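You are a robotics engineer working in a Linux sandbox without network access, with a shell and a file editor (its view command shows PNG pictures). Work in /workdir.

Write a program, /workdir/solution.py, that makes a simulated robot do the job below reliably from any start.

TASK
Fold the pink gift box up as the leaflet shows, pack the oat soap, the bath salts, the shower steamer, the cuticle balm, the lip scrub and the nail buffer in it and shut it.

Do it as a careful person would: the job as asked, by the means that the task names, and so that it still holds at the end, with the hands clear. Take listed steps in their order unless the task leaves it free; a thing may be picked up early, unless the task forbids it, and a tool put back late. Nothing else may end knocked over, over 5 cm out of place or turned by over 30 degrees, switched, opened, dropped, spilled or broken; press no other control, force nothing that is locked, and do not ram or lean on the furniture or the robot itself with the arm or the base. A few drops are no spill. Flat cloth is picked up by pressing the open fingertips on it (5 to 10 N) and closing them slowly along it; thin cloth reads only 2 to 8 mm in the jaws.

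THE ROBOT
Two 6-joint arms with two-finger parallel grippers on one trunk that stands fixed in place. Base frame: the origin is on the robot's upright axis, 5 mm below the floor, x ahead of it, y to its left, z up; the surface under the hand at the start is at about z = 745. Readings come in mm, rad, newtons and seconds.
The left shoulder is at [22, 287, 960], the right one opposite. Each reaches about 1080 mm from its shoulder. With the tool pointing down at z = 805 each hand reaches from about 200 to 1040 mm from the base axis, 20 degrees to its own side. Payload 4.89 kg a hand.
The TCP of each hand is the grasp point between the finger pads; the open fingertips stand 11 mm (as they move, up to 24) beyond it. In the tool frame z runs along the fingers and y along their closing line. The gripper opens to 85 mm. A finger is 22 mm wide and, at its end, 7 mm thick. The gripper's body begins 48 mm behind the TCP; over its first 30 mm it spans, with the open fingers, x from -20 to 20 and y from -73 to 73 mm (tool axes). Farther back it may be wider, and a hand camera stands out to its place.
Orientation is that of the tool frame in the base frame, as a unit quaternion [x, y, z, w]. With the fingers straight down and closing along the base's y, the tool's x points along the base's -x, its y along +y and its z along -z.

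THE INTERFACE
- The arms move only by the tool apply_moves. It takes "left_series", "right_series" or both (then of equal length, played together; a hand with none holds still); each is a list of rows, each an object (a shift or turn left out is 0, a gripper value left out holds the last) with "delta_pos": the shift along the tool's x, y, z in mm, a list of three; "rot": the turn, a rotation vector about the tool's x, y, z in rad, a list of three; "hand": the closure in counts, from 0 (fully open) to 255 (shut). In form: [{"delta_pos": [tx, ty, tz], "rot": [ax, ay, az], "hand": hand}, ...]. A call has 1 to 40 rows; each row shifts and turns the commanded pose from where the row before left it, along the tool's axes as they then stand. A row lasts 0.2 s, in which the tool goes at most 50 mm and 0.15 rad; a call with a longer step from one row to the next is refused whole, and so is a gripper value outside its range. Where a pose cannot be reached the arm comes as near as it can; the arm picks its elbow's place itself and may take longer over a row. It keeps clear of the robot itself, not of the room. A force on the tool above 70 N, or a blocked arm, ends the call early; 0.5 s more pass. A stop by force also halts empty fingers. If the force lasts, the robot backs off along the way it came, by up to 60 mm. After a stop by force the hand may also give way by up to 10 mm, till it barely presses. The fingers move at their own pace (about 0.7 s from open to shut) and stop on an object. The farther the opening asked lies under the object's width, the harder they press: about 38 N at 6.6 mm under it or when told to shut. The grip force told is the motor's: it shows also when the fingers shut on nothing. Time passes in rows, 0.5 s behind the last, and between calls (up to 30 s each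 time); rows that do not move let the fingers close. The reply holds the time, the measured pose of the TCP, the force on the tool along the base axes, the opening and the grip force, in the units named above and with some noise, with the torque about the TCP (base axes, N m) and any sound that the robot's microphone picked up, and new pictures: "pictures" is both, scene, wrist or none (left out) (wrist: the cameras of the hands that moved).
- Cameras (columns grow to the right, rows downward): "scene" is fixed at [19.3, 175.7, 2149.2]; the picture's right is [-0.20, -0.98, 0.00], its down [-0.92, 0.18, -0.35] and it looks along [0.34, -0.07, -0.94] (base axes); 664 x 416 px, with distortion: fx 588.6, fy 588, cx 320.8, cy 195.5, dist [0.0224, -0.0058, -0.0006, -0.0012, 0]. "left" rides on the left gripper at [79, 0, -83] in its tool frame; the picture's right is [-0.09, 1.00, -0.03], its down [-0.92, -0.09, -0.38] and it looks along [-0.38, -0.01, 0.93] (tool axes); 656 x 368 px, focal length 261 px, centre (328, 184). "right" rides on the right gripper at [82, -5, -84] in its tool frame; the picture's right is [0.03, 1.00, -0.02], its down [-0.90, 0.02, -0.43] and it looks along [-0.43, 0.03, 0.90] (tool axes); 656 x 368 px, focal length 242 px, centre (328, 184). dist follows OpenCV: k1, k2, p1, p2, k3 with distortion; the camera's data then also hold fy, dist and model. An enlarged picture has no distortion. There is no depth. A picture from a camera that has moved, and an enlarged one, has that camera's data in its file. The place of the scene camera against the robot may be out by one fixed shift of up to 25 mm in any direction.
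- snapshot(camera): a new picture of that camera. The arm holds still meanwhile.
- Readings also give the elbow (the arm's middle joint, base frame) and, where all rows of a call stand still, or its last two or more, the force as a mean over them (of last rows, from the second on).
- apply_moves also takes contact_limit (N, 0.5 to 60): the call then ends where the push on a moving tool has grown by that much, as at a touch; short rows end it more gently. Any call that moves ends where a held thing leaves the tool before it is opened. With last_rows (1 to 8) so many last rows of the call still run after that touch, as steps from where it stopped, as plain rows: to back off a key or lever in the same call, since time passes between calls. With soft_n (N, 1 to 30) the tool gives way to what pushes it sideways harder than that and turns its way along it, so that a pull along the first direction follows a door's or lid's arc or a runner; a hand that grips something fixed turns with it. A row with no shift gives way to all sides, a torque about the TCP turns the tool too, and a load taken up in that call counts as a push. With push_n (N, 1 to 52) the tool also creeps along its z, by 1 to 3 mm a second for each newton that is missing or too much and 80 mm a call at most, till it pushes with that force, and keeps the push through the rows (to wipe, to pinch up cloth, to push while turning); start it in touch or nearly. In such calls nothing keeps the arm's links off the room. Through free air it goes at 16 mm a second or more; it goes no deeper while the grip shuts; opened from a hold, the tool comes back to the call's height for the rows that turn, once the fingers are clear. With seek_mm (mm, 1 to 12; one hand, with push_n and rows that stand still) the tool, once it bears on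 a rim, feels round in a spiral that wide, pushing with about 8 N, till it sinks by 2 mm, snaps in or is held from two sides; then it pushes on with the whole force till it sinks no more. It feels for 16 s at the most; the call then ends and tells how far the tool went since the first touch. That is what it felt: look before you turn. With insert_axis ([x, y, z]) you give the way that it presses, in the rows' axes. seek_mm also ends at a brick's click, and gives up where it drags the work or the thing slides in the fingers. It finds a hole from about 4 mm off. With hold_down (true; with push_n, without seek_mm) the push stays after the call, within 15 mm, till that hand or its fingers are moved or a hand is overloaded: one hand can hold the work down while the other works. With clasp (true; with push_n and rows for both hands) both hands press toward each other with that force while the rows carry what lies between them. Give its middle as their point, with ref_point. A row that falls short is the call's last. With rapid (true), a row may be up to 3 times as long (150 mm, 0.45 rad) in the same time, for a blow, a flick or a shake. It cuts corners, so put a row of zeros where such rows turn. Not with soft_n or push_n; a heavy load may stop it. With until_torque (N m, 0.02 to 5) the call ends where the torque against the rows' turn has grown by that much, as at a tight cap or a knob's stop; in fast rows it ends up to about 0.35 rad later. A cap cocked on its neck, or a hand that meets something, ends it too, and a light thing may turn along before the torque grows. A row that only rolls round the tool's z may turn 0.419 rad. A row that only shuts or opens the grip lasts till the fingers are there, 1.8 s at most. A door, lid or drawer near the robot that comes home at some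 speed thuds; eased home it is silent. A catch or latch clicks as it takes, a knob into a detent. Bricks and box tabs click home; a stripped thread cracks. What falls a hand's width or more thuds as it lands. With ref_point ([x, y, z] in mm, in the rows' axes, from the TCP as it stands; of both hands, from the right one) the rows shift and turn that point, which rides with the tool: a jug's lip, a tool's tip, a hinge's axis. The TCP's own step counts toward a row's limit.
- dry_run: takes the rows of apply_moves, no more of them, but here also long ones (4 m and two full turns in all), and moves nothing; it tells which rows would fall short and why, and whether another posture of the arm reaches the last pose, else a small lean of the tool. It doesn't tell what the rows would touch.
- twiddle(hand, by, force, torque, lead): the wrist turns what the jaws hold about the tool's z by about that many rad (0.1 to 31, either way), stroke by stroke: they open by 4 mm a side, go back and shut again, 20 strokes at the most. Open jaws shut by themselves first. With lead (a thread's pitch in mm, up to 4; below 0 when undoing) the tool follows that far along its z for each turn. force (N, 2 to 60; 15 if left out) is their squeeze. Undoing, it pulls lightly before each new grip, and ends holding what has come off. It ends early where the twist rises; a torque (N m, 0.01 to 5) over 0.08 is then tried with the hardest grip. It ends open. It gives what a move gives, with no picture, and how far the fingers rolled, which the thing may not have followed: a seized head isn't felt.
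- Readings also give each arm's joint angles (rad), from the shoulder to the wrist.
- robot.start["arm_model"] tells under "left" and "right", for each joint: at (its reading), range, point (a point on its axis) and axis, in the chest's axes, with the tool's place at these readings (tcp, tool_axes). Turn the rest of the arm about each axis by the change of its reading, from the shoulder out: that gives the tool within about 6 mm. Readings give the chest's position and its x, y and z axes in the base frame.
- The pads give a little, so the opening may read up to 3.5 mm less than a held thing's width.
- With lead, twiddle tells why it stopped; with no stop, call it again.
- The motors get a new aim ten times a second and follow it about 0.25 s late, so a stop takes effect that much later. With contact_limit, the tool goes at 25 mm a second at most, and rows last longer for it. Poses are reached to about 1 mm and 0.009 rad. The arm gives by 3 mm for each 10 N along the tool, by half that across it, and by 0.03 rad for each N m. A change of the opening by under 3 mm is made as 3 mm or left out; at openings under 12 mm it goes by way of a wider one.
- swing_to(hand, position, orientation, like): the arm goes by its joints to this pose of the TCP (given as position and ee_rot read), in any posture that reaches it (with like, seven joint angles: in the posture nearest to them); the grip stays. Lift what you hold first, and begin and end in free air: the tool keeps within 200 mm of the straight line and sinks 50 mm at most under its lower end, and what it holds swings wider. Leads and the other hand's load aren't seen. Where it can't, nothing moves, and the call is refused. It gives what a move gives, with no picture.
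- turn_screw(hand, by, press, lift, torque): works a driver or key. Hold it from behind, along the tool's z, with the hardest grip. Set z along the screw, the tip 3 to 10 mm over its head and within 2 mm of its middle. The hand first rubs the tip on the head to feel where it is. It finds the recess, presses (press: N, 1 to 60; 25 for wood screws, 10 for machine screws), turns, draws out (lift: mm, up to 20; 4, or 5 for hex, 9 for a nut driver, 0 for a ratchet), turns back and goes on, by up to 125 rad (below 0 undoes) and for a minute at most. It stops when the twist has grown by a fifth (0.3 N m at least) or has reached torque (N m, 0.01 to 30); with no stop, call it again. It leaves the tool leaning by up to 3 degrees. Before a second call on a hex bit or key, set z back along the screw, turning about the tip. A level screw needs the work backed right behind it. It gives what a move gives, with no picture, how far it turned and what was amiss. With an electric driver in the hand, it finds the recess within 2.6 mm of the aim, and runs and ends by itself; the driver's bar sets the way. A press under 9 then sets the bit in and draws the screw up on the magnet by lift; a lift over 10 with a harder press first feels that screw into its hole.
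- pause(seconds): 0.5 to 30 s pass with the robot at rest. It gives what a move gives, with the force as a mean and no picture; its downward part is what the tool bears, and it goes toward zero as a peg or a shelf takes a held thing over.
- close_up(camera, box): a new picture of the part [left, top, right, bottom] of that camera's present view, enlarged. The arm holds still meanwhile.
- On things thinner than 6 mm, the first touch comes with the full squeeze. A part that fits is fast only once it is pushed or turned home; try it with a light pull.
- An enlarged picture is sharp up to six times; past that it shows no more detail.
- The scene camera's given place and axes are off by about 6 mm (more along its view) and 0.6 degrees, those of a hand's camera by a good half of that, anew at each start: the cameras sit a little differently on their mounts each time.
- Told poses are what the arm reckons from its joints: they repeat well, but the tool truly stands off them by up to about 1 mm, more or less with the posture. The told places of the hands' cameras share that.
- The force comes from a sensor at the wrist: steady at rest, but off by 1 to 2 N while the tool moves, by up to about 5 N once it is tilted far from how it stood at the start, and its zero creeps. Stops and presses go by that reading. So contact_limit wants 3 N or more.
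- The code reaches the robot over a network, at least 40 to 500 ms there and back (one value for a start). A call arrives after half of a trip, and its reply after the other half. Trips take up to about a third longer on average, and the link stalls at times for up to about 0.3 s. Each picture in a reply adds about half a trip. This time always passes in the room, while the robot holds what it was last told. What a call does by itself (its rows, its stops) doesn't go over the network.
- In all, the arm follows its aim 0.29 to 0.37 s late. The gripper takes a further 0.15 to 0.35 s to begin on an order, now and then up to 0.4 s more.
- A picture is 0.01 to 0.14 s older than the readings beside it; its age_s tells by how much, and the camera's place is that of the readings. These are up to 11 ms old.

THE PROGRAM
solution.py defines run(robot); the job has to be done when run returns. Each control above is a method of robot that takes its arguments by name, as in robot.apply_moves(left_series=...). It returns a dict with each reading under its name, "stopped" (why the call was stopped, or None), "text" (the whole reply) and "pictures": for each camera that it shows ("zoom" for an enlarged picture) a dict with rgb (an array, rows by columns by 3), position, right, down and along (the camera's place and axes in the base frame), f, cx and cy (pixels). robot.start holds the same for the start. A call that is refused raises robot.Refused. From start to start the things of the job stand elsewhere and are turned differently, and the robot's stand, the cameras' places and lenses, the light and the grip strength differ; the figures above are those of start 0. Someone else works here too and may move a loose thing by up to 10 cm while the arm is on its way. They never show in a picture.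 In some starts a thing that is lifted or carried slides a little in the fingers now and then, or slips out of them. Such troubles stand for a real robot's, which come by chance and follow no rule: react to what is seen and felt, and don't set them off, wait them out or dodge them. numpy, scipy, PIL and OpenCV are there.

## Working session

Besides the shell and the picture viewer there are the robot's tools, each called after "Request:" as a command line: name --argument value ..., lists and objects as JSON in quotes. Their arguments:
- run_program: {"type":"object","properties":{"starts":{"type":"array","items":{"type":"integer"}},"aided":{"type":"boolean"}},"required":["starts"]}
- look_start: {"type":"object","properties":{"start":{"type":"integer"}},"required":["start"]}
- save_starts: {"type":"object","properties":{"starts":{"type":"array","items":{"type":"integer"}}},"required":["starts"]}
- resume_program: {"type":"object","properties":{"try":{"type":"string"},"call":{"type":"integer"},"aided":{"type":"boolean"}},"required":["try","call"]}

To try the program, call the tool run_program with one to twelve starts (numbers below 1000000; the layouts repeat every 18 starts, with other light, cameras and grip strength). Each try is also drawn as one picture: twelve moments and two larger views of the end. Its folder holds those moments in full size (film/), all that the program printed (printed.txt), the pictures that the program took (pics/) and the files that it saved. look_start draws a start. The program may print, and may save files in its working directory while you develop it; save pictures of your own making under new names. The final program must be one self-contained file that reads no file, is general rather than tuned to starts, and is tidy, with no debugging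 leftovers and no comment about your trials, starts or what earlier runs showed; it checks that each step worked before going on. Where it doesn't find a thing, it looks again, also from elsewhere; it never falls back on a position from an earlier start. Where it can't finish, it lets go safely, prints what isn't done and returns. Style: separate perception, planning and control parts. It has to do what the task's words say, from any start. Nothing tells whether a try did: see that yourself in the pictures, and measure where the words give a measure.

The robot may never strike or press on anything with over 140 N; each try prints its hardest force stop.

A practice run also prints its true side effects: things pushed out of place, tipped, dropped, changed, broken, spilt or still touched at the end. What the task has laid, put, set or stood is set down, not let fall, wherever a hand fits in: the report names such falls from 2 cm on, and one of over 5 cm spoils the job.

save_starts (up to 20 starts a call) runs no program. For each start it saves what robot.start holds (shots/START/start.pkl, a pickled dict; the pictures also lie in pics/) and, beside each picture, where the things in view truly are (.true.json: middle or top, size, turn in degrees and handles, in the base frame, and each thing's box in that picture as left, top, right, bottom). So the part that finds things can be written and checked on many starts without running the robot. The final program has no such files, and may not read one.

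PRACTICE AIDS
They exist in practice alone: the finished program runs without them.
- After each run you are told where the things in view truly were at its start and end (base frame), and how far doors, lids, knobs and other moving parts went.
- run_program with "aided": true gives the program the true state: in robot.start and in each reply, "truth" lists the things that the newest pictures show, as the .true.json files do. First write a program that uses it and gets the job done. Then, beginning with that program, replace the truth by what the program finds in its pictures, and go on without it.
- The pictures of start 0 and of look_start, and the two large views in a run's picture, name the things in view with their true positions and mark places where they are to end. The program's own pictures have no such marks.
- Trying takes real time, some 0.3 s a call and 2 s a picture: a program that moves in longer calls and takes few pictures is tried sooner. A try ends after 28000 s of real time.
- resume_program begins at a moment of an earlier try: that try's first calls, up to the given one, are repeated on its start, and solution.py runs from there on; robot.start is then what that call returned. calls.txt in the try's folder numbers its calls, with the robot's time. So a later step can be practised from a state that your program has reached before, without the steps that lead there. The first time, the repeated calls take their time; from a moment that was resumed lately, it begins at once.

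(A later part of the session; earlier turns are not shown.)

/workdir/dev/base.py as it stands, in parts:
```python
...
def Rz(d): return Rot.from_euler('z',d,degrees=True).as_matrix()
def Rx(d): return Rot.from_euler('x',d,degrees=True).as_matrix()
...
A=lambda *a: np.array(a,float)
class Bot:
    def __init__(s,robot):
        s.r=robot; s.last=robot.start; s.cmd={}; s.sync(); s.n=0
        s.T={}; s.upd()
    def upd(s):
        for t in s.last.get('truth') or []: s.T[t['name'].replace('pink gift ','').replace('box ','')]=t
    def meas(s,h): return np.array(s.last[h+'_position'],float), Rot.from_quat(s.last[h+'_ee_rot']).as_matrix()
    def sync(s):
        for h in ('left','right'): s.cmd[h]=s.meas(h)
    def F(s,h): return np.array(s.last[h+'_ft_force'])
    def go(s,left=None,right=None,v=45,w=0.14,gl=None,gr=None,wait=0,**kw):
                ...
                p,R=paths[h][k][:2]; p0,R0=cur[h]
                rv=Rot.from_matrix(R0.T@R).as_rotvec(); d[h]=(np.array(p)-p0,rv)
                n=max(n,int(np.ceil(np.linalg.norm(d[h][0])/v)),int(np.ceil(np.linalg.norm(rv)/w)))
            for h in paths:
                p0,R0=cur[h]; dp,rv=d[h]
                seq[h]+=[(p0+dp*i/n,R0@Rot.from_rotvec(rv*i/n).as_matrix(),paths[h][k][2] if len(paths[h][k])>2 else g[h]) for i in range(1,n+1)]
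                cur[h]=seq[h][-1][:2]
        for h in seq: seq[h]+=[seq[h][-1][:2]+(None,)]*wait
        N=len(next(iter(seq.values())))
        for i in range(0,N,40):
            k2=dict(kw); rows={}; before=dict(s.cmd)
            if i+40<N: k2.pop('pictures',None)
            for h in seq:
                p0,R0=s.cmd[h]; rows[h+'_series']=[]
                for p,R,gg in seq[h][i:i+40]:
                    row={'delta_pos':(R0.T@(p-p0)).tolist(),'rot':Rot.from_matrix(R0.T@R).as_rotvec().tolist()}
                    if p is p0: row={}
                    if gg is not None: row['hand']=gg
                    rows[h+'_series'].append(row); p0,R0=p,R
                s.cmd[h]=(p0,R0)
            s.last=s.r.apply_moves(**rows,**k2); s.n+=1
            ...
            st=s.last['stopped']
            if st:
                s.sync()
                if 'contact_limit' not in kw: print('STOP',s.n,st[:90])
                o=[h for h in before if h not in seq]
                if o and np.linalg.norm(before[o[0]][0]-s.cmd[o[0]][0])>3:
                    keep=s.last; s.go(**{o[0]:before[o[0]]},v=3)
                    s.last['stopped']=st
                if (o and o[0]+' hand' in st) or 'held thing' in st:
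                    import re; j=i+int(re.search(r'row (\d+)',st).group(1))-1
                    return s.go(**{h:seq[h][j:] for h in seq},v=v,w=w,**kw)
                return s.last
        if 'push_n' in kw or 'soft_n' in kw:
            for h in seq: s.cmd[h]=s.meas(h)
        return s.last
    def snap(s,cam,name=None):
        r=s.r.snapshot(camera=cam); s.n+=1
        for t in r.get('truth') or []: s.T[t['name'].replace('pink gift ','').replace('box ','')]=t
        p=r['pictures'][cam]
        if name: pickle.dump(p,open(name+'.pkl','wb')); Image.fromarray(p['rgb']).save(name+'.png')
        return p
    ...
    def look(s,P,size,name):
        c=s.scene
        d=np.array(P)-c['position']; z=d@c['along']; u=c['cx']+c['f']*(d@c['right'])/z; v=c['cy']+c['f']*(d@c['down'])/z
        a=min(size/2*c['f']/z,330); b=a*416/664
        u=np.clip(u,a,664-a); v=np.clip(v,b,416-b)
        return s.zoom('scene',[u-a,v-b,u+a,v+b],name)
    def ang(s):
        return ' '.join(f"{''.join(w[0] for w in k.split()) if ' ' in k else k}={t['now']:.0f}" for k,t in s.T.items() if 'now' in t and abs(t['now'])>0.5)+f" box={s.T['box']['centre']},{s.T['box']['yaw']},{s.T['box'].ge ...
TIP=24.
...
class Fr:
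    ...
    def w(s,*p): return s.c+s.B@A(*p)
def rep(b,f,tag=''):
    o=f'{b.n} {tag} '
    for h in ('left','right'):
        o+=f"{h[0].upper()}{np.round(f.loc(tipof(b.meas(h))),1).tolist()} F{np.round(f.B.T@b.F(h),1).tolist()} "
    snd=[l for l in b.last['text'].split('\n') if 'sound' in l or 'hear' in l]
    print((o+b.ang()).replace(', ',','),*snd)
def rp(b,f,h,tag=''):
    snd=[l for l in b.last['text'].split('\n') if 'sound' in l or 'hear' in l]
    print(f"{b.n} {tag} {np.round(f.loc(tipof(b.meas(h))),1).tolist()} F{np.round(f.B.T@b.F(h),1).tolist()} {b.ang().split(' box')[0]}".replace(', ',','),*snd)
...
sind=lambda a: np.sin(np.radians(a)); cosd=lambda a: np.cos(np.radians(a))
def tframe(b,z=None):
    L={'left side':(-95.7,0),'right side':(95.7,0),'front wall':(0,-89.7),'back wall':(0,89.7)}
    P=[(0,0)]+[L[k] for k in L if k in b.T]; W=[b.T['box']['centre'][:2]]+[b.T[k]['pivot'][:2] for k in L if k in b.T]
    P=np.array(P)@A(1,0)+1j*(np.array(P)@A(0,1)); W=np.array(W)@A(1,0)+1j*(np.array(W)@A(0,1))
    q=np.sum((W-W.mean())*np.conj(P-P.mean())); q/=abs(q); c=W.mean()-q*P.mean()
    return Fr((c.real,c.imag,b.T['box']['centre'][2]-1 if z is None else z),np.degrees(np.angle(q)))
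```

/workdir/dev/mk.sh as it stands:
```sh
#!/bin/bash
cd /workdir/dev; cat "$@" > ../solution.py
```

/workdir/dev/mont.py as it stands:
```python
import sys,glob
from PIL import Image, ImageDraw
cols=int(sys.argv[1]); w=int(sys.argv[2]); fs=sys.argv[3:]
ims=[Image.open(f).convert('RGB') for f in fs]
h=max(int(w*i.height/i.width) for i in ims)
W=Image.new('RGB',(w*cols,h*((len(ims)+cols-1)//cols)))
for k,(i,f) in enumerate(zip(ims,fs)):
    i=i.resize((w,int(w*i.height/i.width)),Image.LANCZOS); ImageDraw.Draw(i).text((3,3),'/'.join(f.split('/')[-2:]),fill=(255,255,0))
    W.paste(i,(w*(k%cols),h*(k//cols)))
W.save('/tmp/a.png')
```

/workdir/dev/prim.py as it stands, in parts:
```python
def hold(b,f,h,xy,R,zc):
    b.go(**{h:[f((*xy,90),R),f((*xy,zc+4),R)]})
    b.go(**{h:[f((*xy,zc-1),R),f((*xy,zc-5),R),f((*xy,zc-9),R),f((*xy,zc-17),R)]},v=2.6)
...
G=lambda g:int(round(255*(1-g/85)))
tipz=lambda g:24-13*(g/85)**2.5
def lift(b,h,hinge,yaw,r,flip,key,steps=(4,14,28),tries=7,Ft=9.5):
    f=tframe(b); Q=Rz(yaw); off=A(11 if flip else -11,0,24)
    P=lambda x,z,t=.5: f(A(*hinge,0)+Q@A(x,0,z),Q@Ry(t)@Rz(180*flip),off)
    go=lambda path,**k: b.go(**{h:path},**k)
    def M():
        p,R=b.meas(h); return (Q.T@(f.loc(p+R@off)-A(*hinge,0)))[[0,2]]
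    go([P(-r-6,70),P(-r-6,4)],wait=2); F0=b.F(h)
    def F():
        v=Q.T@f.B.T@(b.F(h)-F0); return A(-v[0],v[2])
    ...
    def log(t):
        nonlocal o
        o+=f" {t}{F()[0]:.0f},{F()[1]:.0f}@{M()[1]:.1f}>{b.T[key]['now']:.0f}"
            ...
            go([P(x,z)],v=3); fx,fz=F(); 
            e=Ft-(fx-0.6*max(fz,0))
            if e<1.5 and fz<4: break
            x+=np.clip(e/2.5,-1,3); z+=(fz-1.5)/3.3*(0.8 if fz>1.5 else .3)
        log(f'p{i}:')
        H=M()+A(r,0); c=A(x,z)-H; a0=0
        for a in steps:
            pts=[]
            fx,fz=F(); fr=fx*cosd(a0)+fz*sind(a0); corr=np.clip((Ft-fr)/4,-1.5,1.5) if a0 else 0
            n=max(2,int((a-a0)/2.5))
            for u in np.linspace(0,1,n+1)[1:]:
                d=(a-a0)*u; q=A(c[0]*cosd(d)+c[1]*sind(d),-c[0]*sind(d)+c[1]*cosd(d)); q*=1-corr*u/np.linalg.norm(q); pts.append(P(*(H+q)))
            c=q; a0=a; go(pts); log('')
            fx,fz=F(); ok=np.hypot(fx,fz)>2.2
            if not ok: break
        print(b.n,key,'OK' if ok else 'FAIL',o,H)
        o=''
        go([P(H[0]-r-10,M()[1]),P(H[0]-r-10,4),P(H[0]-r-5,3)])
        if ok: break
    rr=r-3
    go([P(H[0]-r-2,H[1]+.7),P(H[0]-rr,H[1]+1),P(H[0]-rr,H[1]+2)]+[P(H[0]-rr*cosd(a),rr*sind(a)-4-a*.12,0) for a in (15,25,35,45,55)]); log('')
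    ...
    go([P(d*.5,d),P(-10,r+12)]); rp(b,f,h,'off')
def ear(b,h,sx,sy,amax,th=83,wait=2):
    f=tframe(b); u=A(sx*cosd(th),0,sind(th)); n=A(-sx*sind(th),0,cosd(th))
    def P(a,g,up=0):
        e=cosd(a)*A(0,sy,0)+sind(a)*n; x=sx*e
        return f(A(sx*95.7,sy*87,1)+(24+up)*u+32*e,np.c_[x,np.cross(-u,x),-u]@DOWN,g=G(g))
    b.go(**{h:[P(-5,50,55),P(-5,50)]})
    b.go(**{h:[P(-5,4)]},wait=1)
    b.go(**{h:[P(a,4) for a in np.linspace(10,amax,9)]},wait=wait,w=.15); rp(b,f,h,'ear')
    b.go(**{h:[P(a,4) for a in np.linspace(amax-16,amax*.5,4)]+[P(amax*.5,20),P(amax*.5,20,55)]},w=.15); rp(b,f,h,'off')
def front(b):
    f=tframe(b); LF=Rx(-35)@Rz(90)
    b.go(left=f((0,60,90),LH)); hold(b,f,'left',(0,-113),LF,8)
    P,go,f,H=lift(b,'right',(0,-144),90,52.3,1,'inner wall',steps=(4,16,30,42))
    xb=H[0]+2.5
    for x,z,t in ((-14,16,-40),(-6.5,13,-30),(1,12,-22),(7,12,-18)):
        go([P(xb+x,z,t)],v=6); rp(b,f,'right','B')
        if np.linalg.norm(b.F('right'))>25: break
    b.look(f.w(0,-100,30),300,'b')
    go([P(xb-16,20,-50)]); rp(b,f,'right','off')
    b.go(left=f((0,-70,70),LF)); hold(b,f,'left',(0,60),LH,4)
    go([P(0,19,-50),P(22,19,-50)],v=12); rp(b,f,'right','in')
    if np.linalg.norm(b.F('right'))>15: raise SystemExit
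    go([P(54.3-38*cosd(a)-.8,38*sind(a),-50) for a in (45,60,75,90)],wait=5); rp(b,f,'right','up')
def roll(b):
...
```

Request:
run_program --starts '[16]' --aided true

```text
start 16: the program ran to its end; ended at 210 s after 91 calls; force stops 5, the hardest at 94 N; side effects: gift box is still touched; picture: runs/026_start16/film.png
truly, at the start (base frame, mm): pink gift box middle [502.0, 180.0, 748.0], turned 8.0 degrees; oat soap middle [427.0, -70.0, 764.0], turned 178.0 degrees; pink gift box inside top [501.0, 181.0, 749.0], turned 8.0 degrees; bath salts middle [422.0, -151.0, 765.0], turned -98.0 degrees; shower steamer middle [503.0, -94.0, 765.0], turned -151.0 degrees; cuticle balm middle [505.0, -161.0, 763.0], turned 67.0 degrees; lip scrub middle [595.0, -70.0, 765.0], turned 154.0 degrees; nail buffer middle [581.0, -181.0, 764.0], turned 97.0 degrees; pink gift box front wall middle [519.0, 65.0, 748.0], turned to -0.0 degrees (shut 90.0, open 0.0); pink gift box right side middle [622.0, 198.0, 748.0], turned to 0.0 degrees (shut 90.0, open 0.0); pink gift box wall top middle [523.0, 37.0, 748.0], turned to -0.0 degrees (shut 90.0, open 0.0); pink gift box right front ear middle [639.0, 82.0, 748.0], turned to -0.0 degrees (shut 90.0, open 0.0); pink gift box inner wall middle [527.0, 10.0, 748.0], turned to -0.0 degrees (shut 90.0, open 0.0); pink gift box back wall middle [485.0, 294.0, 748.0], turned to -0.0 degrees (shut 90.0, open 0.0); pink gift box left side middle [381.0, 162.0, 748.0], turned to -0.0 degrees (shut 90.0, open 0.0); coral towel middle [694.0, -369.0, 769.0], its own corners [[664.0, -253.0, 753.0], [616.0, -357.0, 754.0], [585.0, -474.0, 755.0], [694.0, -275.0, 790.0]], 29% lying open
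truly, at the end (base frame, mm): pink gift box middle [507.0, 185.0, 748.0], turned 7.0 degrees; oat soap middle [427.0, -70.0, 764.0], turned 178.0 degrees; pink gift box inside top [507.0, 186.0, 749.0], turned 7.0 degrees; bath salts middle [422.0, -151.0, 765.0], turned -98.0 degrees; shower steamer middle [503.0, -94.0, 765.0], turned -151.0 degrees; cuticle balm middle [505.0, -161.0, 763.0], turned 67.0 degrees; lip scrub middle [595.0, -70.0, 765.0], turned 154.0 degrees; nail buffer middle [581.0, -181.0, 764.0], turned 97.0 degrees; pink gift box back wall middle [494.0, 300.0, 748.0], turned to 0.0 degrees (shut 90.0, open 0.0); pink gift box left back ear middle [391.0, 287.0, 773.0], turned to -8.4 degrees (shut 90.0, open 0.0); pink gift box right back ear middle [597.0, 311.0, 773.0], turned to -9.0 degrees (shut 90.0, open 0.0); pink gift box left side middle [408.0, 174.0, 774.0], turned to 81.2 degrees (shut 90.0, open 0.0); pink gift box right side middle [606.0, 197.0, 774.0], turned to 81.4 degrees (shut 90.0, open 0.0); pink gift box left front ear middle [446.0, 80.0, 778.0], turned to 70.5 degrees (shut 90.0, open 0.0); pink gift box right front ear middle [590.0, 98.0, 778.0], turned to 71.6 degrees (shut 90.0, open 0.0); pink gift box front wall middle [520.0, 70.0, 748.0], turned to -0.0 degrees (shut 90.0, open 0.0)
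truly, parts that move: pink gift box front wall turns from 90 (shut) to 0 (open) degrees: -0 at the start, -0 to -0 on the way, -0 at the end; pink gift box right side turns from 90 (shut) to 0 (open) degrees: 0 at the start, 0 to 147.2 on the way, 81.4 at the end; pink gift box wall top turns from 90 (shut) to 0 (open) degrees: -0 at the start, -0.2 to 9.2 on the way, 0 at the end; pink gift box right front ear turns from 90 (shut) to 0 (open) degrees: -0 at the start, -22.8 to 137.8 on the way, 71.6 at the end; pink gift box inner wall turns from 90 (shut) to 0 (open) degrees: -0 at the start, -0.5 to 9.4 on the way, 0 at the end; pink gift box back wall turns from 90 (shut) to 0 (open) degrees: -0 at the start, -0 to -0 on the way, 0 at the end; pink gift box left side turns from 90 (shut) to 0 (open) degrees: -0 at the start, -0 to 146.7 on the way, 81.2 at the end; pink gift box left front ear turns from 90 (shut) to 0 (open) degrees: -0 at the start, -21.5 to 136.1 on the way, 70.5 at the end
77.0,-62.7,28.6] F[0.5,-1.1,0.0] rs=88 rfe=-9 ls=82 lfe=136 lbe=-8 rbe=-9
38 off [-75.0,-97.9,84.3] F[-0.0,-0.9,0.0] rs=88 rfe=-9 ls=81 lfe=71 lbe=-8 rbe=-9
41 ear [78.2,-62.8,28.9] F[-0.0,-0.3,0.7] rs=84 rfe=138 ls=81 lfe=71 lbe=-8 rbe=-9
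42 off [76.4,-98.4,84.2] F[0.4,-0.1,0.3] rs=82 rfe=72 ls=81 lfe=71 lbe=-8 rbe=-9
52 inner wall OK  p0:14,1@0.1>-0 15,0@2.7>2 9,-1@12.0>7 15,-20@15.4>8 24,-30@16.6>9 [-0.6  0.1]
 22,-36@14.0>-0
STOP 55 stopped in row 5 (left hand): the force on the tool passed its limit at 94 N (the readings
STOP 57 stopped in row 4 (left hand): the force on the tool passed its limit at 92 N (the readings
STOP 59 stopped in row 3 (left hand): the force on the tool passed its limit at 88 N (the readings
STOP 61 stopped in row 4 (left hand): the force on the tool passed its limit at 87 N (the readings
STOP 63 stopped in row 4 (left hand): the force on the tool passed its limit at 77 N (the readings
STOP 65 stopped in row 3 (right hand): the held thing left the tool; the commanded pose is now the
67 B [-0.5,-164.2,9.0] F[0.5,0.4,4.6] rs=82 rfe=72 ls=81 lfe=70 lbe=-8 rbe=-9
68 B [-0.7,-157.8,7.7] F[-0.1,-1.6,3.9] rs=82 rfe=72 ls=81 lfe=70 lbe=-8 rbe=-9
69 B [-0.2,-153.2,8.2] F[0.3,-9.5,1.8] rs=82 rfe=72 ls=81 lfe=70 lbe=-8 rbe=-9
70 B [-0.1,-149.5,9.7] F[-1.0,-22.7,1.3] rs=82 rfe=72 ls=81 lfe=70 lbe=-8 rbe=-9
72 off [-0.9,-164.9,11.2] F[-0.0,-0.3,2.7] rs=82 rfe=72 ls=81 lfe=70 lbe=-8 rbe=-9
76 in [-0.3,-129.5,10.3] F[0.1,-1.7,3.3] rs=82 rfe=72 ls=81 lfe=70 lbe=-8 rbe=-9
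77 up [-0.3,-97.9,28.9] F[-0.4,-0.5,2.7] rs=82 rfe=72 ls=81 lfe=70 lbe=-8 rbe=-9
79 k0 [-0.5,-106.1,34.7] F[-0.3,-0.1,2.9] rs=82 rfe=72 ls=81 lfe=70 lbe=-8 rbe=-9
80 g56.3 [-0.5,-83.1,49.3] F[-0.2,0.0,2.6] rs=82 rfe=72 ls=81 lfe=70 lbe=-8 rbe=-9
81 g56.3 [-0.9,-69.9,48.6] F[-0.0,-0.4,3.1] rs=82 rfe=72 ls=81 lfe=70 lbe=-8 rbe=-9
82 g50.4 [-0.3,-69.2,42.4] F[-0.1,0.1,2.3] rs=82 rfe=72 ls=81 lfe=70 lbe=-8 rbe=-9
83 g45.1 [-0.6,-69.3,37.3] F[-0.2,-0.4,1.5] rs=82 rfe=72 ls=81 lfe=70 lbe=-8 rbe=-9
85 g36.5 [-0.5,-72.8,29.6] F[0.1,-0.2,0.9] rs=82 rfe=72 ls=81 lfe=70 lbe=-8 rbe=-9
86 g24.3 [-0.8,-78.8,23.7] F[0.2,-0.1,0.1] rs=82 rfe=72 ls=81 lfe=70 lbe=-8 rbe=-9
87 g12.5 [-0.5,-84.4,18.5] F[0.1,0.1,0.5] rs=82 rfe=72 ls=81 lfe=70 lbe=-8 rbe=-9
88 g4.8 [-0.3,-88.1,19.1] F[0.1,-0.3,0.1] rs=82 rfe=72 ls=81 lfe=70 lbe=-8 rbe=-9
89 open [-0.2,-85.4,19.0] F[-0.0,-0.2,0.3] rs=82 rfe=72 ls=81 lfe=70 lbe=-8 rbe=-9
90 up [-0.4,-84.7,118.6] F[0.5,-0.1,0.1] rs=81 rfe=72 ls=81 lfe=70 lbe=-8 rbe=-9
```

```bash
cd /workdir/runs/026_start16 && head -c 900 printed.txt; ls film; sed -n 42,53p calls.txt; python3 ../../dev/mont.py 2 660 b.png film/08*.png
```

```text
14 left side OK  p1:11,2@-6.0>-0 11,-1@-3.6>3 9,-1@5.0>12 11,2@16.6>26 [ 0.3 -6. ]
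 4,1@30.0>56
18 over [-72.1,45.2,24.0] F[-3.0,0.8,4.1] ls=147 lfe=-22 lbe=-21
19 off [-117.3,45.4,64.6] F[-0.2,0.0,-0.4] ls=88 lfe=-8 lbe=-8
26 right side OK  p1:11,-0@-0.2>0 10,-0@2.7>4 10,-1@11.3>13 10,1@23.0>27 [ 0.3 -0.2]
 4,1@30.5>56
30 over [72.9,44.7,23.5] F[4.1,1.2,3.4] rs=147 rfe=-23 ls=87 lfe=-8 lbe=-8 rbe=-23
31 off [117.2,44.9,64.3] F[-0.6,0.1,-0.1] rs=88 rfe=-9 ls=87 lfe=-8 lbe=-8 rbe=-9
37 ear [-77.0,-62.7,28.6] F[0.5,-1.1,0.0] rs=88 rfe=-9 ls=82 lfe=136 lbe=-8 rbe=-9
38 off [-75.0,-97.9,84.3] F[-0.0,-0.9,0.0] rs=88 rfe=-9 ls=81 lfe=71 lbe=-8 rbe=-9
41 ear [78.2,-62.8,28.9] F[-0.0,-0.3,0.7] rs=84 rfe=138 ls=81 lfe=71 lbe=-8 rbe=-9
42 off [76.4,-98.4,84.2] F[0.4,-0.1,0.3] rs=82 rfe=72 ls=81 lfe=71 lbe=-8 rbe=-9
52 inner wall OK  p0:14,1@0.1>-0 15,0@2.7>2 9,-1@12.0>7 15,-20@15.4>8 24,-30@16.6>900_0s.png
01_17s.png
02_28s.png
03_49s.png
04_60s.png
05_83s.png
06_101s.png
07_125s.png
08_140s.png
09_167s.png
10_186s.png
11_210s.png
42 116.2 s apply_moves
43 118.6 s apply_moves
44 122.2 s apply_moves
45 125.1 s apply_moves
46 129.5 s apply_moves
47 131.1 s apply_moves
48 132.5 s apply_moves
49 133.7 s apply_moves
50 135.4 s apply_moves
51 137.2 s apply_moves
52 138.9 s apply_moves
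53 140.3 s apply_moves
```

View /tmp/a.png

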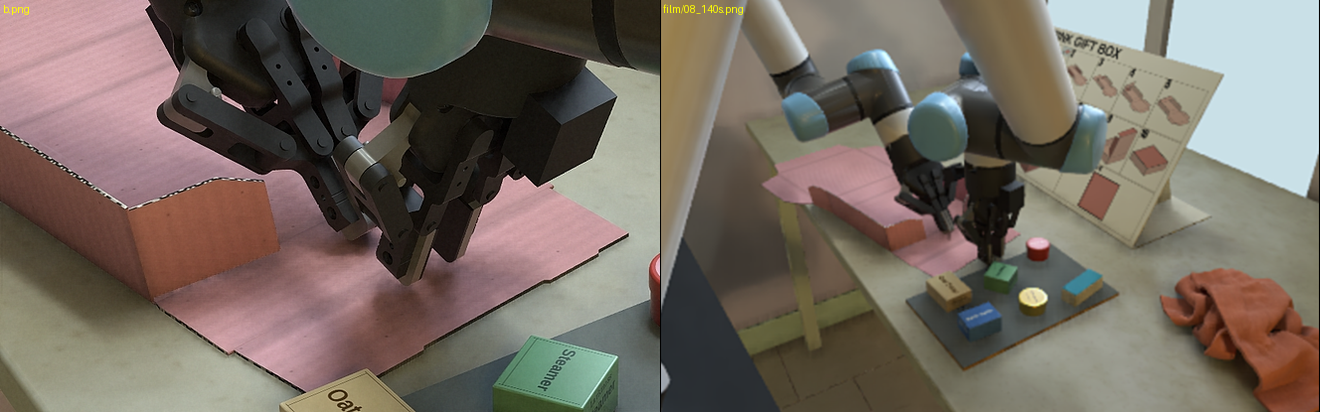

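```bash
cd /workdir
python3 - <<'EOF'
s=open('dev/base.py').read()
s=s.replace("class Bot:","""BOXES=[((-11,-16,-21),(11,16,24)),((-20,-40,-45),(20,40,-21)),((-20,-66,-78),(20,66,-45)),((-40,-40,-170),(40,40,-70)),((70,-18,-117),(105,18,-83)),((30,-8,-135),(80,8,-105)),((-56,-25,-120),(-30,25,-80)),((-50,-50,-310),(50,50,-170))]
PTS=np.concatenate([np.stack(np.meshgrid(*[np.linspace(l,h,max(2,int((h-l)/15)+1)) for l,h in zip(*B)]),-1).reshape(-1,3) for B in BOXES])
def gap(a,c):
    q=((PTS@a[1].T+a[0])-c[0])@c[1]
    return min(np.linalg.norm(np.maximum(np.maximum(np.array(l)-q,q-np.array(h)),0),axis=1).min() for l,h in BOXES)
class Bot:""",1)
s=s.replace("        N=len(next(iter(seq.values())))\n","""        N=len(next(iter(seq.values())))
        cl=min(gap(*[seq[h][i] if h in seq else s.cmd[h] for h in ('left','right')]) for i in range(N))
        if cl<15: print('CLEAR',s.n+1,round(cl))
        if cl<2: raise RuntimeError('hands meet')
""")
s=s.replace("if (o and o[0]+' hand' in st) or 'held thing' in st:","s.stops=getattr(s,'stops',0)+('held' not in st)\n                if s.stops>2: raise RuntimeError('stops')\n                if (o and o[0]+' hand' in st) or 'held thing' in st:")
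open('dev/base.py','w').write(s)
s=open('dev/prim.py').read()
s=s.replace("""    f=tframe(b); LF=Rx(-35)@Rz(90)
    b.go(left=f((0,60,90),LH)); hold(b,f,'left',(0,-113),LF,8)
    P,go,f,H=lift(b,'right',(0,-144),90,52.3,1,'inner wall',steps=(4,16,30,42))
    xb=H[0]+2.5
""","""    LF=Rx(-42); b.go(gr=255)
    P,go,f,H=lift(b,'right',(-20,-144),90,52.3,1,'inner wall',steps=(4,16,30,42))
    xb=H[0]+2.5
    go([P(-28,24,-25),P(-25,20,-45)])
    b.go(left=f((0,60,40),LH)); hold(b,f,'left',(15,-110),LF,6,40)
""").replace("b.go(left=f((0,-70,70),LF)); hold(b,f,'left',(0,60),LH,4)","b.go(left=f((15,-90,30),LF)); hold(b,f,'left',(0,60),LH,4,30)").replace("def hold(b,f,h,xy,R,zc):","def hold(b,f,h,xy,R,zc,up=90):").replace("f((*xy,90),R)","f((*xy,up),R)")
open('dev/prim.py','w').write(s)
EOF
cat > dev/e3.py <<'EOF'
def run(robot):
    b=Bot(robot); b.scene=b.snap('scene'); b.snap('left'); b.snap('right')
    f=tframe(b); b.cmd['left']=(b.cmd['left'][0]-A(0,0,16),b.cmd['left'][1])
    b.go(left=f((0,60,50),LH)); b.sync(); f=tframe(b); hold(b,f,'left',(0,60),LH,4,30)
    front(b)
    b.look(f.w(0,-50,30),350,'c')
    roll(b)
EOF
dev/mk.sh base.py prim.py e3.py
```

```text
(no output)
```

Request:
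resume_program --try "026_start16" --call 42 --aided true

```text
start 16: the program ran to its end; ended at 190 s after 46 calls; force stops 0; side effects: gift box is still touched; picture: runs/027_start16/film.png
truly, at the start (base frame, mm): pink gift box middle [502.0, 180.0, 748.0], turned 8.0 degrees; oat soap middle [427.0, -70.0, 764.0], turned 178.0 degrees; pink gift box inside top [501.0, 181.0, 749.0], turned 8.0 degrees; bath salts middle [422.0, -151.0, 765.0], turned -98.0 degrees; shower steamer middle [503.0, -94.0, 765.0], turned -151.0 degrees; cuticle balm middle [505.0, -161.0, 763.0], turned 67.0 degrees; lip scrub middle [595.0, -70.0, 765.0], turned 154.0 degrees; nail buffer middle [581.0, -181.0, 764.0], turned 97.0 degrees; pink gift box front wall middle [519.0, 65.0, 748.0], turned to -0.0 degrees (shut 90.0, open 0.0); pink gift box right side middle [622.0, 198.0, 748.0], turned to 0.0 degrees (shut 90.0, open 0.0); pink gift box wall top middle [523.0, 37.0, 748.0], turned to -0.0 degrees (shut 90.0, open 0.0); pink gift box right front ear middle [639.0, 82.0, 748.0], turned to -0.0 degrees (shut 90.0, open 0.0); pink gift box inner wall middle [527.0, 10.0, 748.0], turned to -0.0 degrees (shut 90.0, open 0.0); pink gift box back wall middle [485.0, 294.0, 748.0], turned to -0.0 degrees (shut 90.0, open 0.0); pink gift box left side middle [381.0, 162.0, 748.0], turned to -0.0 degrees (shut 90.0, open 0.0); coral towel middle [694.0, -369.0, 769.0], its own corners [[664.0, -253.0, 753.0], [616.0, -357.0, 754.0], [585.0, -474.0, 755.0], [694.0, -275.0, 790.0]], 29% lying open
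truly, at the end (base frame, mm): pink gift box middle [505.0, 185.0, 748.0], turned 8.0 degrees; oat soap middle [427.0, -58.0, 764.0], turned 175.0 degrees; pink gift box inside top [505.0, 186.0, 749.0], turned 8.0 degrees; bath salts middle [419.0, -139.0, 765.0], turned -101.0 degrees; shower steamer middle [502.0, -85.0, 765.0], turned -154.0 degrees; cuticle balm middle [501.0, -153.0, 763.0], turned 64.0 degrees; lip scrub middle [595.0, -66.0, 765.0], turned 152.0 degrees; nail buffer middle [576.0, -176.0, 764.0], turned 95.0 degrees; pink gift box back wall middle [489.0, 299.0, 748.0], turned to 0.1 degrees (shut 90.0, open 0.0); pink gift box left back ear middle [387.0, 284.0, 773.0], turned to -8.4 degrees (shut 90.0, open 0.0); pink gift box right back ear middle [593.0, 312.0, 773.0], turned to -9.0 degrees (shut 90.0, open 0.0); pink gift box left side middle [406.0, 171.0, 774.0], turned to 81.2 degrees (shut 90.0, open 0.0); pink gift box right side middle [604.0, 198.0, 774.0], turned to 81.5 degrees (shut 90.0, open 0.0); pink gift box inner wall middle [525.0, 38.0, 774.0], turned to 83.3 degrees (shut 90.0, open 0.0); pink gift box left front ear middle [446.0, 79.0, 778.0], turned to 70.6 degrees (shut 90.0, open 0.0); pink gift box right front ear middle [589.0, 99.0, 778.0], turned to 71.7 degrees (shut 90.0, open 0.0)
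truly, parts that move: pink gift box front wall turns from 90 (shut) to 0 (open) degrees: -0 at the start, -0.1 to 5.8 on the way, -0 at the end; pink gift box right side turns from 90 (shut) to 0 (open) degrees: 0 at the start, 0 to 147.2 on the way, 81.5 at the end; pink gift box wall top turns from 90 (shut) to 0 (open) degrees: -0 at the start, -0.1 to 15.1 on the way, 2.5 at the end; pink gift box right front ear turns from 90 (shut) to 0 (open) degrees: -0 at the start, -22.8 to 137.8 on the way, 71.7 at the end; pink gift box inner wall turns from 90 (shut) to 0 (open) degrees: -0 at the start, -0 to 144 on the way, 83.3 at the end; pink gift box back wall turns from 90 (shut) to 0 (open) degrees: -0 at the start, -0 to 1.1 on the way, 0.1 at the end; pink gift box left side turns from 90 (shut) to 0 (open) degrees: -0 at the start, -0 to 146.7 on the way, 81.2 at the end; pink gift box left front ear turns from 90 (shut) to 0 (open) degrees: -0 at the start, -21.5 to 136.1 on the way, 70.6 at the end
15 inner wall OK  p0:11,3@-0.1>-0 11,-1@1.6>-0 10,0@11.6>6 11,2@23.5>14 11,4@32.9>25 [-0.6 -0.1]
 19,17@36.8>46
22 B [-20.6,-164.7,10.1] F[-0.1,-1.6,2.1] bw=1 rfe=72 lbe=-8 rbe=-9 ls=81 rs=82 wt=10 iw=40 lfe=71
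23 B [-20.2,-159.4,8.2] F[0.4,-3.7,0.7] bw=1 rfe=72 lbe=-8 rbe=-9 ls=81 rs=82 wt=13 iw=47 lfe=71
24 B [-20.2,-154.1,9.0] F[1.7,-7.2,1.7] bw=1 rfe=72 lbe=-8 rbe=-9 ls=81 rs=82 wt=15 iw=69 lfe=71
25 B [-20.1,-148.4,9.6] F[0.9,-6.2,0.7] bw=1 rfe=72 lbe=-8 rbe=-9 ls=81 rs=82 wt=14 iw=100 lfe=71
27 off [-20.3,-165.8,12.2] F[-0.3,0.1,2.8] bw=1 rfe=72 lbe=-8 rbe=-9 ls=81 rs=82 wt=3 iw=51 lfe=71
31 in [-20.0,-133.9,12.2] F[-0.3,-13.3,5.8] rfe=72 lbe=-8 rbe=-9 ls=81 rs=82 wt=11 iw=120 lfe=71
32 up [-20.4,-98.4,30.5] F[-0.2,-1.4,3.8] rfe=79 lbe=-8 rbe=-9 ls=81 rs=82 wt=11 iw=141 lfe=79
34 k0 [-0.0,-106.4,36.7] F[0.0,-0.6,3.1] rfe=74 lbe=-8 rbe=-9 ls=81 rs=82 wt=8 iw=133 lfe=74
35 g56.3 [-0.7,-84.5,50.9] F[0.0,-1.5,3.6] rfe=78 lbe=-8 rbe=-9 ls=81 rs=82 fw=1 wt=9 iw=141 lfe=78
36 g56.3 [-0.3,-71.2,49.7] F[-0.4,-1.3,3.7] rfe=80 lbe=-8 rbe=-9 ls=81 rs=82 fw=1 wt=9 iw=144 lfe=80
37 g50.4 [0.1,-70.4,44.3] F[0.9,0.8,4.1] rfe=77 lbe=-8 rbe=-9 ls=81 rs=82 wt=8 iw=140 lfe=77
38 g44.8 [-0.7,-70.3,39.2] F[-0.4,0.9,4.0] rfe=74 lbe=-8 rbe=-9 ls=81 rs=82 wt=7 iw=135 lfe=74
40 g36.0 [-0.1,-73.3,30.7] F[-0.0,-0.1,0.9] rfe=72 lbe=-8 rbe=-9 ls=81 rs=82 wt=2 iw=83 lfe=71
41 g24.0 [-0.9,-79.1,24.6] F[0.4,-0.1,0.4] rfe=72 lbe=-8 rbe=-9 ls=81 rs=82 wt=2 iw=83 lfe=71
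42 g12.0 [-0.4,-85.5,20.1] F[0.1,-0.1,0.2] rfe=72 lbe=-8 rbe=-9 ls=81 rs=82 wt=2 iw=83 lfe=71
43 g3.5 [-0.5,-88.9,20.6] F[0.1,0.2,0.5] rfe=72 lbe=-8 rbe=-9 ls=81 rs=82 wt=2 iw=83 lfe=71
44 open [-0.2,-86.3,19.6] F[-0.1,-0.4,0.4] rfe=72 lbe=-8 rbe=-9 ls=81 rs=82 wt=2 iw=83 lfe=71
45 up [-0.4,-86.2,119.8] F[0.2,-0.1,0.1] rfe=72 lbe=-8 rbe=-9 ls=81 rs=82 wt=2 iw=83 lfe=71
```

```bash
cd /workdir
python3 - <<'EOF'
s=open('dev/prim.py').read()
s=s.replace("tries=7,Ft=9.5):","tries=7,Ft=9.5,second=True):").replace("    rr=r-3\n","    rr=r-3\n    if not second: return P,go,f,H\n")
s=s.replace("corr=np.clip((Ft-fr)/4","corr=np.clip((Ft-(0 if second or a<20 else 3)-fr)/4").replace("go(pts); log('')","go(pts,wait=5*(a>20)); log('')")
s=s.replace("def ear(b,h,sx,sy,amax,th=83,wait=2):","def ear(b,h,sx,sy,amax,th=88,wait=2,a0=-5):").replace("P(-5,","P(a0,").replace("np.linspace(10,amax,9)","np.linspace(a0+15,amax,9)")
a=s.index("def front("); 
s=s[:a]+'''LS=Rx(-60)@Rz(90)
def front(b):
    f=tframe(b); b.go(gr=255); S=lambda y,z: f((0,y,z),LS,(-11,0,24)); y=-89+11+.7
    b.go(left=[S(40,30),S(y,25),S(y,6)]); b.go(left=S(y,-7),v=2.6); rep(b,f,'stop')
    P,go,f,H=lift(b,'right',(0,-144),90,52.3,1,'inner wall',steps=(4,16,33),second=False)
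    x=H[0]-52.3; rp(b,f,'right','res')
    go([P(x-2,H[1]+.7),P(x+2.5,H[1]+1),P(x+2.5,H[1]+2),P(x+3.5,5,-9),P(x+6.5,10,-22),P(x+10,15,-38),P(x+14,19,-50)]); rp(b,f,'right','tilt')
    go([P(0,19,-50),P(22,19,-50)],v=12); rp(b,f,'right','in')
    if np.linalg.norm(b.F('right'))>10 or b.T['front wall']['now']<15: raise RuntimeError
    go([P(54.3-38*cosd(a)-.8,38*sind(a),-50) for a in (45,60,75,90)],wait=2); rep(b,f,'up')
    B=A(54.3,52.5)
    for a,t in ((10,-50),(35,-45),(60,-30),(75,-20)):
        go([P(B[0]+30*sind(a),B[1]+30*cosd(a),t)],v=10); rp(b,f,'right','top')
        if np.linalg.norm(b.F('right'))>12: break
    b.look(f.w(0,-50,30),350,'c')
    go([P(B[0]-3,60,-50),P(B[0]-3,38,-50)]); rp(b,f,'right','back')
def roll(b):
    f=tframe(b); h='right'
    b.go(left=f((0,-50,35),LS)); hold(b,f,'left',(0,60),LH,4,30)
    K=lambda y,z,t,g: f((0,-89.7+y,z),Rx(t),(0,-g/2,tipz(g)),G(g))
    b.go(right=[K(-16,36,52,0)],w=.15)
    for k in ((-14,30,58,56),(0,30,55,56),(0,30,40,50),(0,30,28,45),(0,28,13,36),(0,25,0,24),(-1,20,0,12),(-1,20,0,4)):
        b.go(right=[K(*k)],v=6,w=.08,wait=1); rp(b,f,h,f"g{b.last['right_finger_gap']}")
        if k[2] in (28,): b.look(f.w(0,-50,30),350,f'r{k[2]}')
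        if np.linalg.norm(b.F(h))>18: raise RuntimeError
    b.go(right=[K(-6,20,0,20)],wait=3)
    b.go(right=[K(-6,120,0,20)]); rp(b,f,h,'up')
    b.look(f.w(0,-50,30),350,'rolled')
'''
open('dev/prim.py','w').write(s)
s=open('dev/base.py').read()
s=s.replace("if 'now' in t and abs(t['now'])>0.5)","if 'now' in t and abs(t['now'])>1.5 and k not in MUTE)").replace("class Bot:","MUTE=set()\nclass Bot:")
open('dev/base.py','w').write(s)
EOF
cat > dev/e3.py <<'EOF'
def run(robot):
    b=Bot(robot); b.scene=b.snap('scene'); b.snap('left'); b.snap('right'); MUTE.update(['left back ear','right back ear'])
    f=tframe(b); b.cmd['left']=(b.cmd['left'][0]-A(0,0,15),b.cmd['left'][1])
    ear(b,'right',-1,-1,157,a0=71); ear(b,'right',1,-1,157,a0=71)
    b.go(left=f((0,60,50),LH),right=f((0,-200,90),Rz(-90))); b.sync()
    front(b)
    roll(b)
EOF
dev/mk.sh base.py prim.py e3.py
```

```text
(no output)
```

Request:
resume_program --try "026_start16" --call 42 --aided true

```text
start 16: the program crashed; ended at 174 s after 24 calls; force stops 0; side effects: gift box is still touched; gift box front is still touched; gift box inner is still touched; picture: runs/028_start16/film.png
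truly, at the start (base frame, mm): pink gift box middle [502.0, 180.0, 748.0], turned 8.0 degrees; oat soap middle [427.0, -70.0, 764.0], turned 178.0 degrees; pink gift box inside top [501.0, 181.0, 749.0], turned 8.0 degrees; bath salts middle [422.0, -151.0, 765.0], turned -98.0 degrees; shower steamer middle [503.0, -94.0, 765.0], turned -151.0 degrees; cuticle balm middle [505.0, -161.0, 763.0], turned 67.0 degrees; lip scrub middle [595.0, -70.0, 765.0], turned 154.0 degrees; nail buffer middle [581.0, -181.0, 764.0], turned 97.0 degrees; pink gift box front wall middle [519.0, 65.0, 748.0], turned to -0.0 degrees (shut 90.0, open 0.0); pink gift box right side middle [622.0, 198.0, 748.0], turned to 0.0 degrees (shut 90.0, open 0.0); pink gift box wall top middle [523.0, 37.0, 748.0], turned to -0.0 degrees (shut 90.0, open 0.0); pink gift box right front ear middle [639.0, 82.0, 748.0], turned to -0.0 degrees (shut 90.0, open 0.0); pink gift box inner wall middle [527.0, 10.0, 748.0], turned to -0.0 degrees (shut 90.0, open 0.0); pink gift box back wall middle [485.0, 294.0, 748.0], turned to -0.0 degrees (shut 90.0, open 0.0); pink gift box left side middle [381.0, 162.0, 748.0], turned to -0.0 degrees (shut 90.0, open 0.0); coral towel middle [694.0, -369.0, 769.0], its own corners [[664.0, -253.0, 753.0], [616.0, -357.0, 754.0], [585.0, -474.0, 755.0], [694.0, -275.0, 790.0]], 29% lying open
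truly, at the end (base frame, mm): pink gift box middle [503.0, 197.0, 748.0], turned 9.0 degrees; oat soap middle [427.0, -70.0, 764.0], turned 178.0 degrees; pink gift box inside top [503.0, 198.0, 749.0], turned 9.0 degrees; bath salts middle [422.0, -151.0, 765.0], turned -98.0 degrees; shower steamer middle [503.0, -94.0, 765.0], turned -151.0 degrees; cuticle balm middle [505.0, -161.0, 763.0], turned 67.0 degrees; lip scrub middle [595.0, -70.0, 765.0], turned 154.0 degrees; nail buffer middle [581.0, -181.0, 764.0], turned 97.0 degrees; pink gift box inner wall middle [527.0, 36.0, 782.0], turned to 6.5 degrees (shut 90.0, open 0.0); pink gift box wall top middle [524.0, 57.0, 764.0], turned to 18.5 degrees (shut 90.0, open 0.0); pink gift box front wall middle [520.0, 84.0, 755.0], turned to 15.9 degrees (shut 90.0, open 0.0); pink gift box left front ear middle [448.0, 95.0, 777.0], turned to 79.8 degrees (shut 90.0, open 0.0); pink gift box right front ear middle [586.0, 117.0, 777.0], turned to 80.5 degrees (shut 90.0, open 0.0); pink gift box left side middle [406.0, 183.0, 774.0], turned to 84.5 degrees (shut 90.0, open 0.0); pink gift box right side middle [601.0, 212.0, 774.0], turned to 83.8 degrees (shut 90.0, open 0.0); gift board middle [501.0, -125.0, 750.0], turned -94.0 degrees
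truly, parts that move: pink gift box front wall turns from 90 (shut) to 0 (open) degrees: -0 at the start, -0 to 16.4 on the way, 15.9 at the end; pink gift box right side turns from 90 (shut) to 0 (open) degrees: 0 at the start, 0 to 83.8 on the way, 83.8 at the end; pink gift box wall top turns from 90 (shut) to 0 (open) degrees: -0 at the start, -0 to 18.5 on the way, 18.5 at the end; pink gift box right front ear turns from 90 (shut) to 0 (open) degrees: -0 at the start, -0 to 151.5 on the way, 80.5 at the end; pink gift box inner wall turns from 90 (shut) to 0 (open) degrees: -0 at the start, -0 to 15.5 on the way, 6.5 at the end; pink gift box back wall turns from 90 (shut) to 0 (open) degrees: -0 at the start, -0 to -0 on the way, 0 at the end; pink gift box left side turns from 90 (shut) to 0 (open) degrees: -0 at the start, -0 to 85 on the way, 84.5 at the end; pink gift box left back ear turns from 90 (shut) to 0 (open) degrees: -8.4 at the start, -8.4 to -8.4 on the way, -8.4 at the end
6 ear [-81.7,-56.4,23.2] F[8.7,8.5,-1.2] rfe=72 ls=85 rs=82 lfe=152
7 off [-67.4,-93.2,81.4] F[0.4,-0.3,-0.1] rfe=72 ls=84 rs=82 lfe=80
10 ear [81.9,-55.2,24.3] F[-5.9,1.4,0.4] rfe=152 ls=84 rs=84 lfe=80
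11 off [66.7,-93.0,81.0] F[-0.0,-0.3,0.4] rfe=80 ls=84 rs=84 lfe=80
15 stop L[-1.5,-82.6,10.7] F[-4.0,0.6,25.8] R[0.3,-199.4,90.8] F[0.0,-0.6,0.3] rfe=80 ls=84 rs=84 lfe=80 box=[504.0,180.0,748.0],8.0,0
21 inner wall OK  p0:12,3@-0.2>-0 13,0@2.3>0 10,1@12.4>7 7,2@27.0>16 [-0.5 -0.2]
22 res [-1.1,-212.6,3.4] F[0.4,-0.5,0.3] rfe=80 ls=84 rs=84 lfe=80 iw=2
23 tilt [0.0,-190.6,11.3] F[0.1,-0.0,2.3] rfe=80 ls=84 rs=84 fw=8 wt=7 lfe=80 iw=6
24 in [1.4,-143.3,17.2] F[-0.6,-35.2,11.5] rfe=80 ls=84 rs=84 fw=16 wt=18 lfe=80 iw=6
Traceback (most recent call last):
  File "solution.py", line 221, in run
    front(b)
    ~~~~~^^^
  File "solution.py", line 196, in front
    if np.linalg.norm(b.F('right'))>10 or b.T['front wall']['now']<15: raise RuntimeError
                                                                       ^^^^^^^^^^^^^^^^^^
RuntimeError
```

```bash
cd /workdir
python3 - <<'EOF'
s=open('dev/prim.py').read()
s=s.replace("""    go([P(0,19,-50),P(22,19,-50)],v=12); rp(b,f,'right','in')
    if np.linalg.norm(b.F('right'))>10 or b.T['front wall']['now']<15: raise RuntimeError
    go([P(54.3-38*cosd(a)-.8,38*sind(a),-50) for a in (45,60,75,90)],wait=2); rep(b,f,'up')
""","""    go([P(54.3-70*cosd(a),70*sind(a),-50) for a in (16,30,45)],v=15); rp(b,f,'right','in')
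    if np.linalg.norm(b.F('right'))>10 or b.T['front wall']['now']<15: raise RuntimeError
    go([P(54.3-70*cosd(a),70*sind(a),-50) for a in (60,75,92)],wait=2); rep(b,f,'up')
""").replace("((10,-50),(35,-45)","((35,-45)").replace("30*sind(a),B[1]+30*cosd(a)","22*sind(a),B[1]+22*cosd(a)")
s=s.replace("go([P(B[0]-3,60,-50),P(B[0]-3,38,-50)]); rp(b,f,'right','back')","go([P(B[0]-10,70,-50),P(B[0]-50,60,-50)]); rp(b,f,'right','back')")
s=s.replace("K(-16,36,52,0)","K(-60,34,55,56)").replace("((-14,30,58,56),(0,30,55,56)","((0,30,55,56)").replace("+32*e","+40*e")
open('dev/prim.py','w').write(s)
EOF
dev/mk.sh base.py prim.py e3.py
```

```text
(no output)
```

Request:
resume_program --try "026_start16" --call 42 --aided true

```text
start 16: the program crashed; ended at 174 s after 24 calls; force stops 0; side effects: gift box is still touched; picture: runs/029_start16/film.png
truly, at the start (base frame, mm): pink gift box middle [502.0, 180.0, 748.0], turned 8.0 degrees; oat soap middle [427.0, -70.0, 764.0], turned 178.0 degrees; pink gift box inside top [501.0, 181.0, 749.0], turned 8.0 degrees; bath salts middle [422.0, -151.0, 765.0], turned -98.0 degrees; shower steamer middle [503.0, -94.0, 765.0], turned -151.0 degrees; cuticle balm middle [505.0, -161.0, 763.0], turned 67.0 degrees; lip scrub middle [595.0, -70.0, 765.0], turned 154.0 degrees; nail buffer middle [581.0, -181.0, 764.0], turned 97.0 degrees; pink gift box front wall middle [519.0, 65.0, 748.0], turned to -0.0 degrees (shut 90.0, open 0.0); pink gift box right side middle [622.0, 198.0, 748.0], turned to 0.0 degrees (shut 90.0, open 0.0); pink gift box wall top middle [523.0, 37.0, 748.0], turned to -0.0 degrees (shut 90.0, open 0.0); pink gift box right front ear middle [639.0, 82.0, 748.0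], turned to -0.0 degrees (shut 90.0, open 0.0); pink gift box inner wall middle [527.0, 10.0, 748.0], turned to -0.0 degrees (shut 90.0, open 0.0); pink gift box back wall middle [485.0, 294.0, 748.0], turned to -0.0 degrees (shut 90.0, open 0.0); pink gift box left side middle [381.0, 162.0, 748.0], turned to -0.0 degrees (shut 90.0, open 0.0); coral towel middle [694.0, -369.0, 769.0], its own corners [[664.0, -253.0, 753.0], [616.0, -357.0, 754.0], [585.0, -474.0, 755.0], [694.0, -275.0, 790.0]], 29% lying open
truly, at the end (base frame, mm): pink gift box middle [505.0, 180.0, 748.0], turned 8.0 degrees; oat soap middle [427.0, -70.0, 764.0], turned 178.0 degrees; pink gift box inside top [504.0, 181.0, 749.0], turned 8.0 degrees; bath salts middle [422.0, -151.0, 765.0], turned -98.0 degrees; shower steamer middle [503.0, -94.0, 765.0], turned -151.0 degrees; cuticle balm middle [505.0, -161.0, 763.0], turned 67.0 degrees; lip scrub middle [595.0, -70.0, 765.0], turned 154.0 degrees; nail buffer middle [581.0, -181.0, 764.0], turned 97.0 degrees; pink gift box inner wall middle [529.0, 10.0, 748.0], turned to 0.2 degrees (shut 90.0, open 0.0); pink gift box front wall middle [521.0, 65.0, 748.0], turned to 0.0 degrees (shut 90.0, open 0.0); pink gift box wall top middle [525.0, 37.0, 748.0], turned to 0.2 degrees (shut 90.0, open 0.0); pink gift box right front ear middle [586.0, 99.0, 776.0], turned to 81.7 degrees (shut 90.0, open 0.0); pink gift box left front ear middle [448.0, 79.0, 777.0], turned to 79.9 degrees (shut 90.0, open 0.0); pink gift box right side middle [602.0, 194.0, 774.0], turned to 85.6 degrees (shut 90.0, open 0.0); pink gift box left side middle [407.0, 166.0, 774.0], turned to 83.7 degrees (shut 90.0, open 0.0); gift board middle [501.0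, -125.0, 750.0], turned -94.0 degrees
truly, parts that move: pink gift box front wall turns from 90 (shut) to 0 (open) degrees: -0 at the start, -0 to 1.5 on the way, 0 at the end; pink gift box right side turns from 90 (shut) to 0 (open) degrees: 0 at the start, 0 to 86.2 on the way, 85.6 at the end; pink gift box wall top turns from 90 (shut) to 0 (open) degrees: -0 at the start, -0.1 to 14.7 on the way, 0.2 at the end; pink gift box right front ear turns from 90 (shut) to 0 (open) degrees: -0 at the start, -0 to 155.1 on the way, 81.7 at the end; pink gift box inner wall turns from 90 (shut) to 0 (open) degrees: -0 at the start, -0 to 14.8 on the way, 0.2 at the end; pink gift box back wall turns from 90 (shut) to 0 (open) degrees: -0 at the start, -0 to -0 on the way, 0 at the end; pink gift box left side turns from 90 (shut) to 0 (open) degrees: -0 at the start, -0 to 85.7 on the way, 83.7 at the end; pink gift box left back ear turns from 90 (shut) to 0 (open) degrees: -8.4 at the start, -8.4 to -8.4 on the way, -8.4 at the end
6 ear [-80.6,-47.5,22.6] F[3.5,10.2,-4.0] rfe=72 ls=86 rs=82 lfe=157
7 off [-58.8,-94.8,81.6] F[0.2,-0.0,-0.3] rfe=72 ls=84 rs=82 lfe=80
10 ear [80.0,-48.8,25.9] F[-0.1,0.6,0.0] rfe=155 ls=84 rs=86 lfe=80
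11 off [59.2,-94.1,81.4] F[0.4,-0.3,0.4] rfe=82 ls=84 rs=86 lfe=80
15 stop L[0.3,-82.7,10.9] F[-3.6,0.6,26.0] R[-0.4,-197.9,90.3] F[0.2,-0.1,0.2] rfe=82 ls=84 rs=86 lfe=80 box=[504.0,180.0,748.0],8.0,0
21 inner wall OK  p0:11,3@0.0>-0 11,-0@1.4>-0 9,0@11.7>5 8,2@26.0>15 [-0.4  0. ]
22 res [-1.6,-213.0,4.1] F[0.3,-0.2,0.3] rfe=82 ls=84 rs=86 lfe=80
23 tilt [-1.1,-191.2,11.2] F[-0.0,-0.1,2.7] rfe=82 ls=84 rs=86 lfe=80
24 in [-1.1,-146.4,40.9] F[-0.4,-0.6,2.4] rfe=82 ls=84 rs=86 lfe=80
Traceback (most recent call last):
  File "solution.py", line 221, in run
    front(b)
    ~~~~~^^^
  File "solution.py", line 196, in front
    if np.linalg.norm(b.F('right'))>10 or b.T['front wall']['now']<15: raise RuntimeError
                                                                       ^^^^^^^^^^^^^^^^^^
RuntimeError
```

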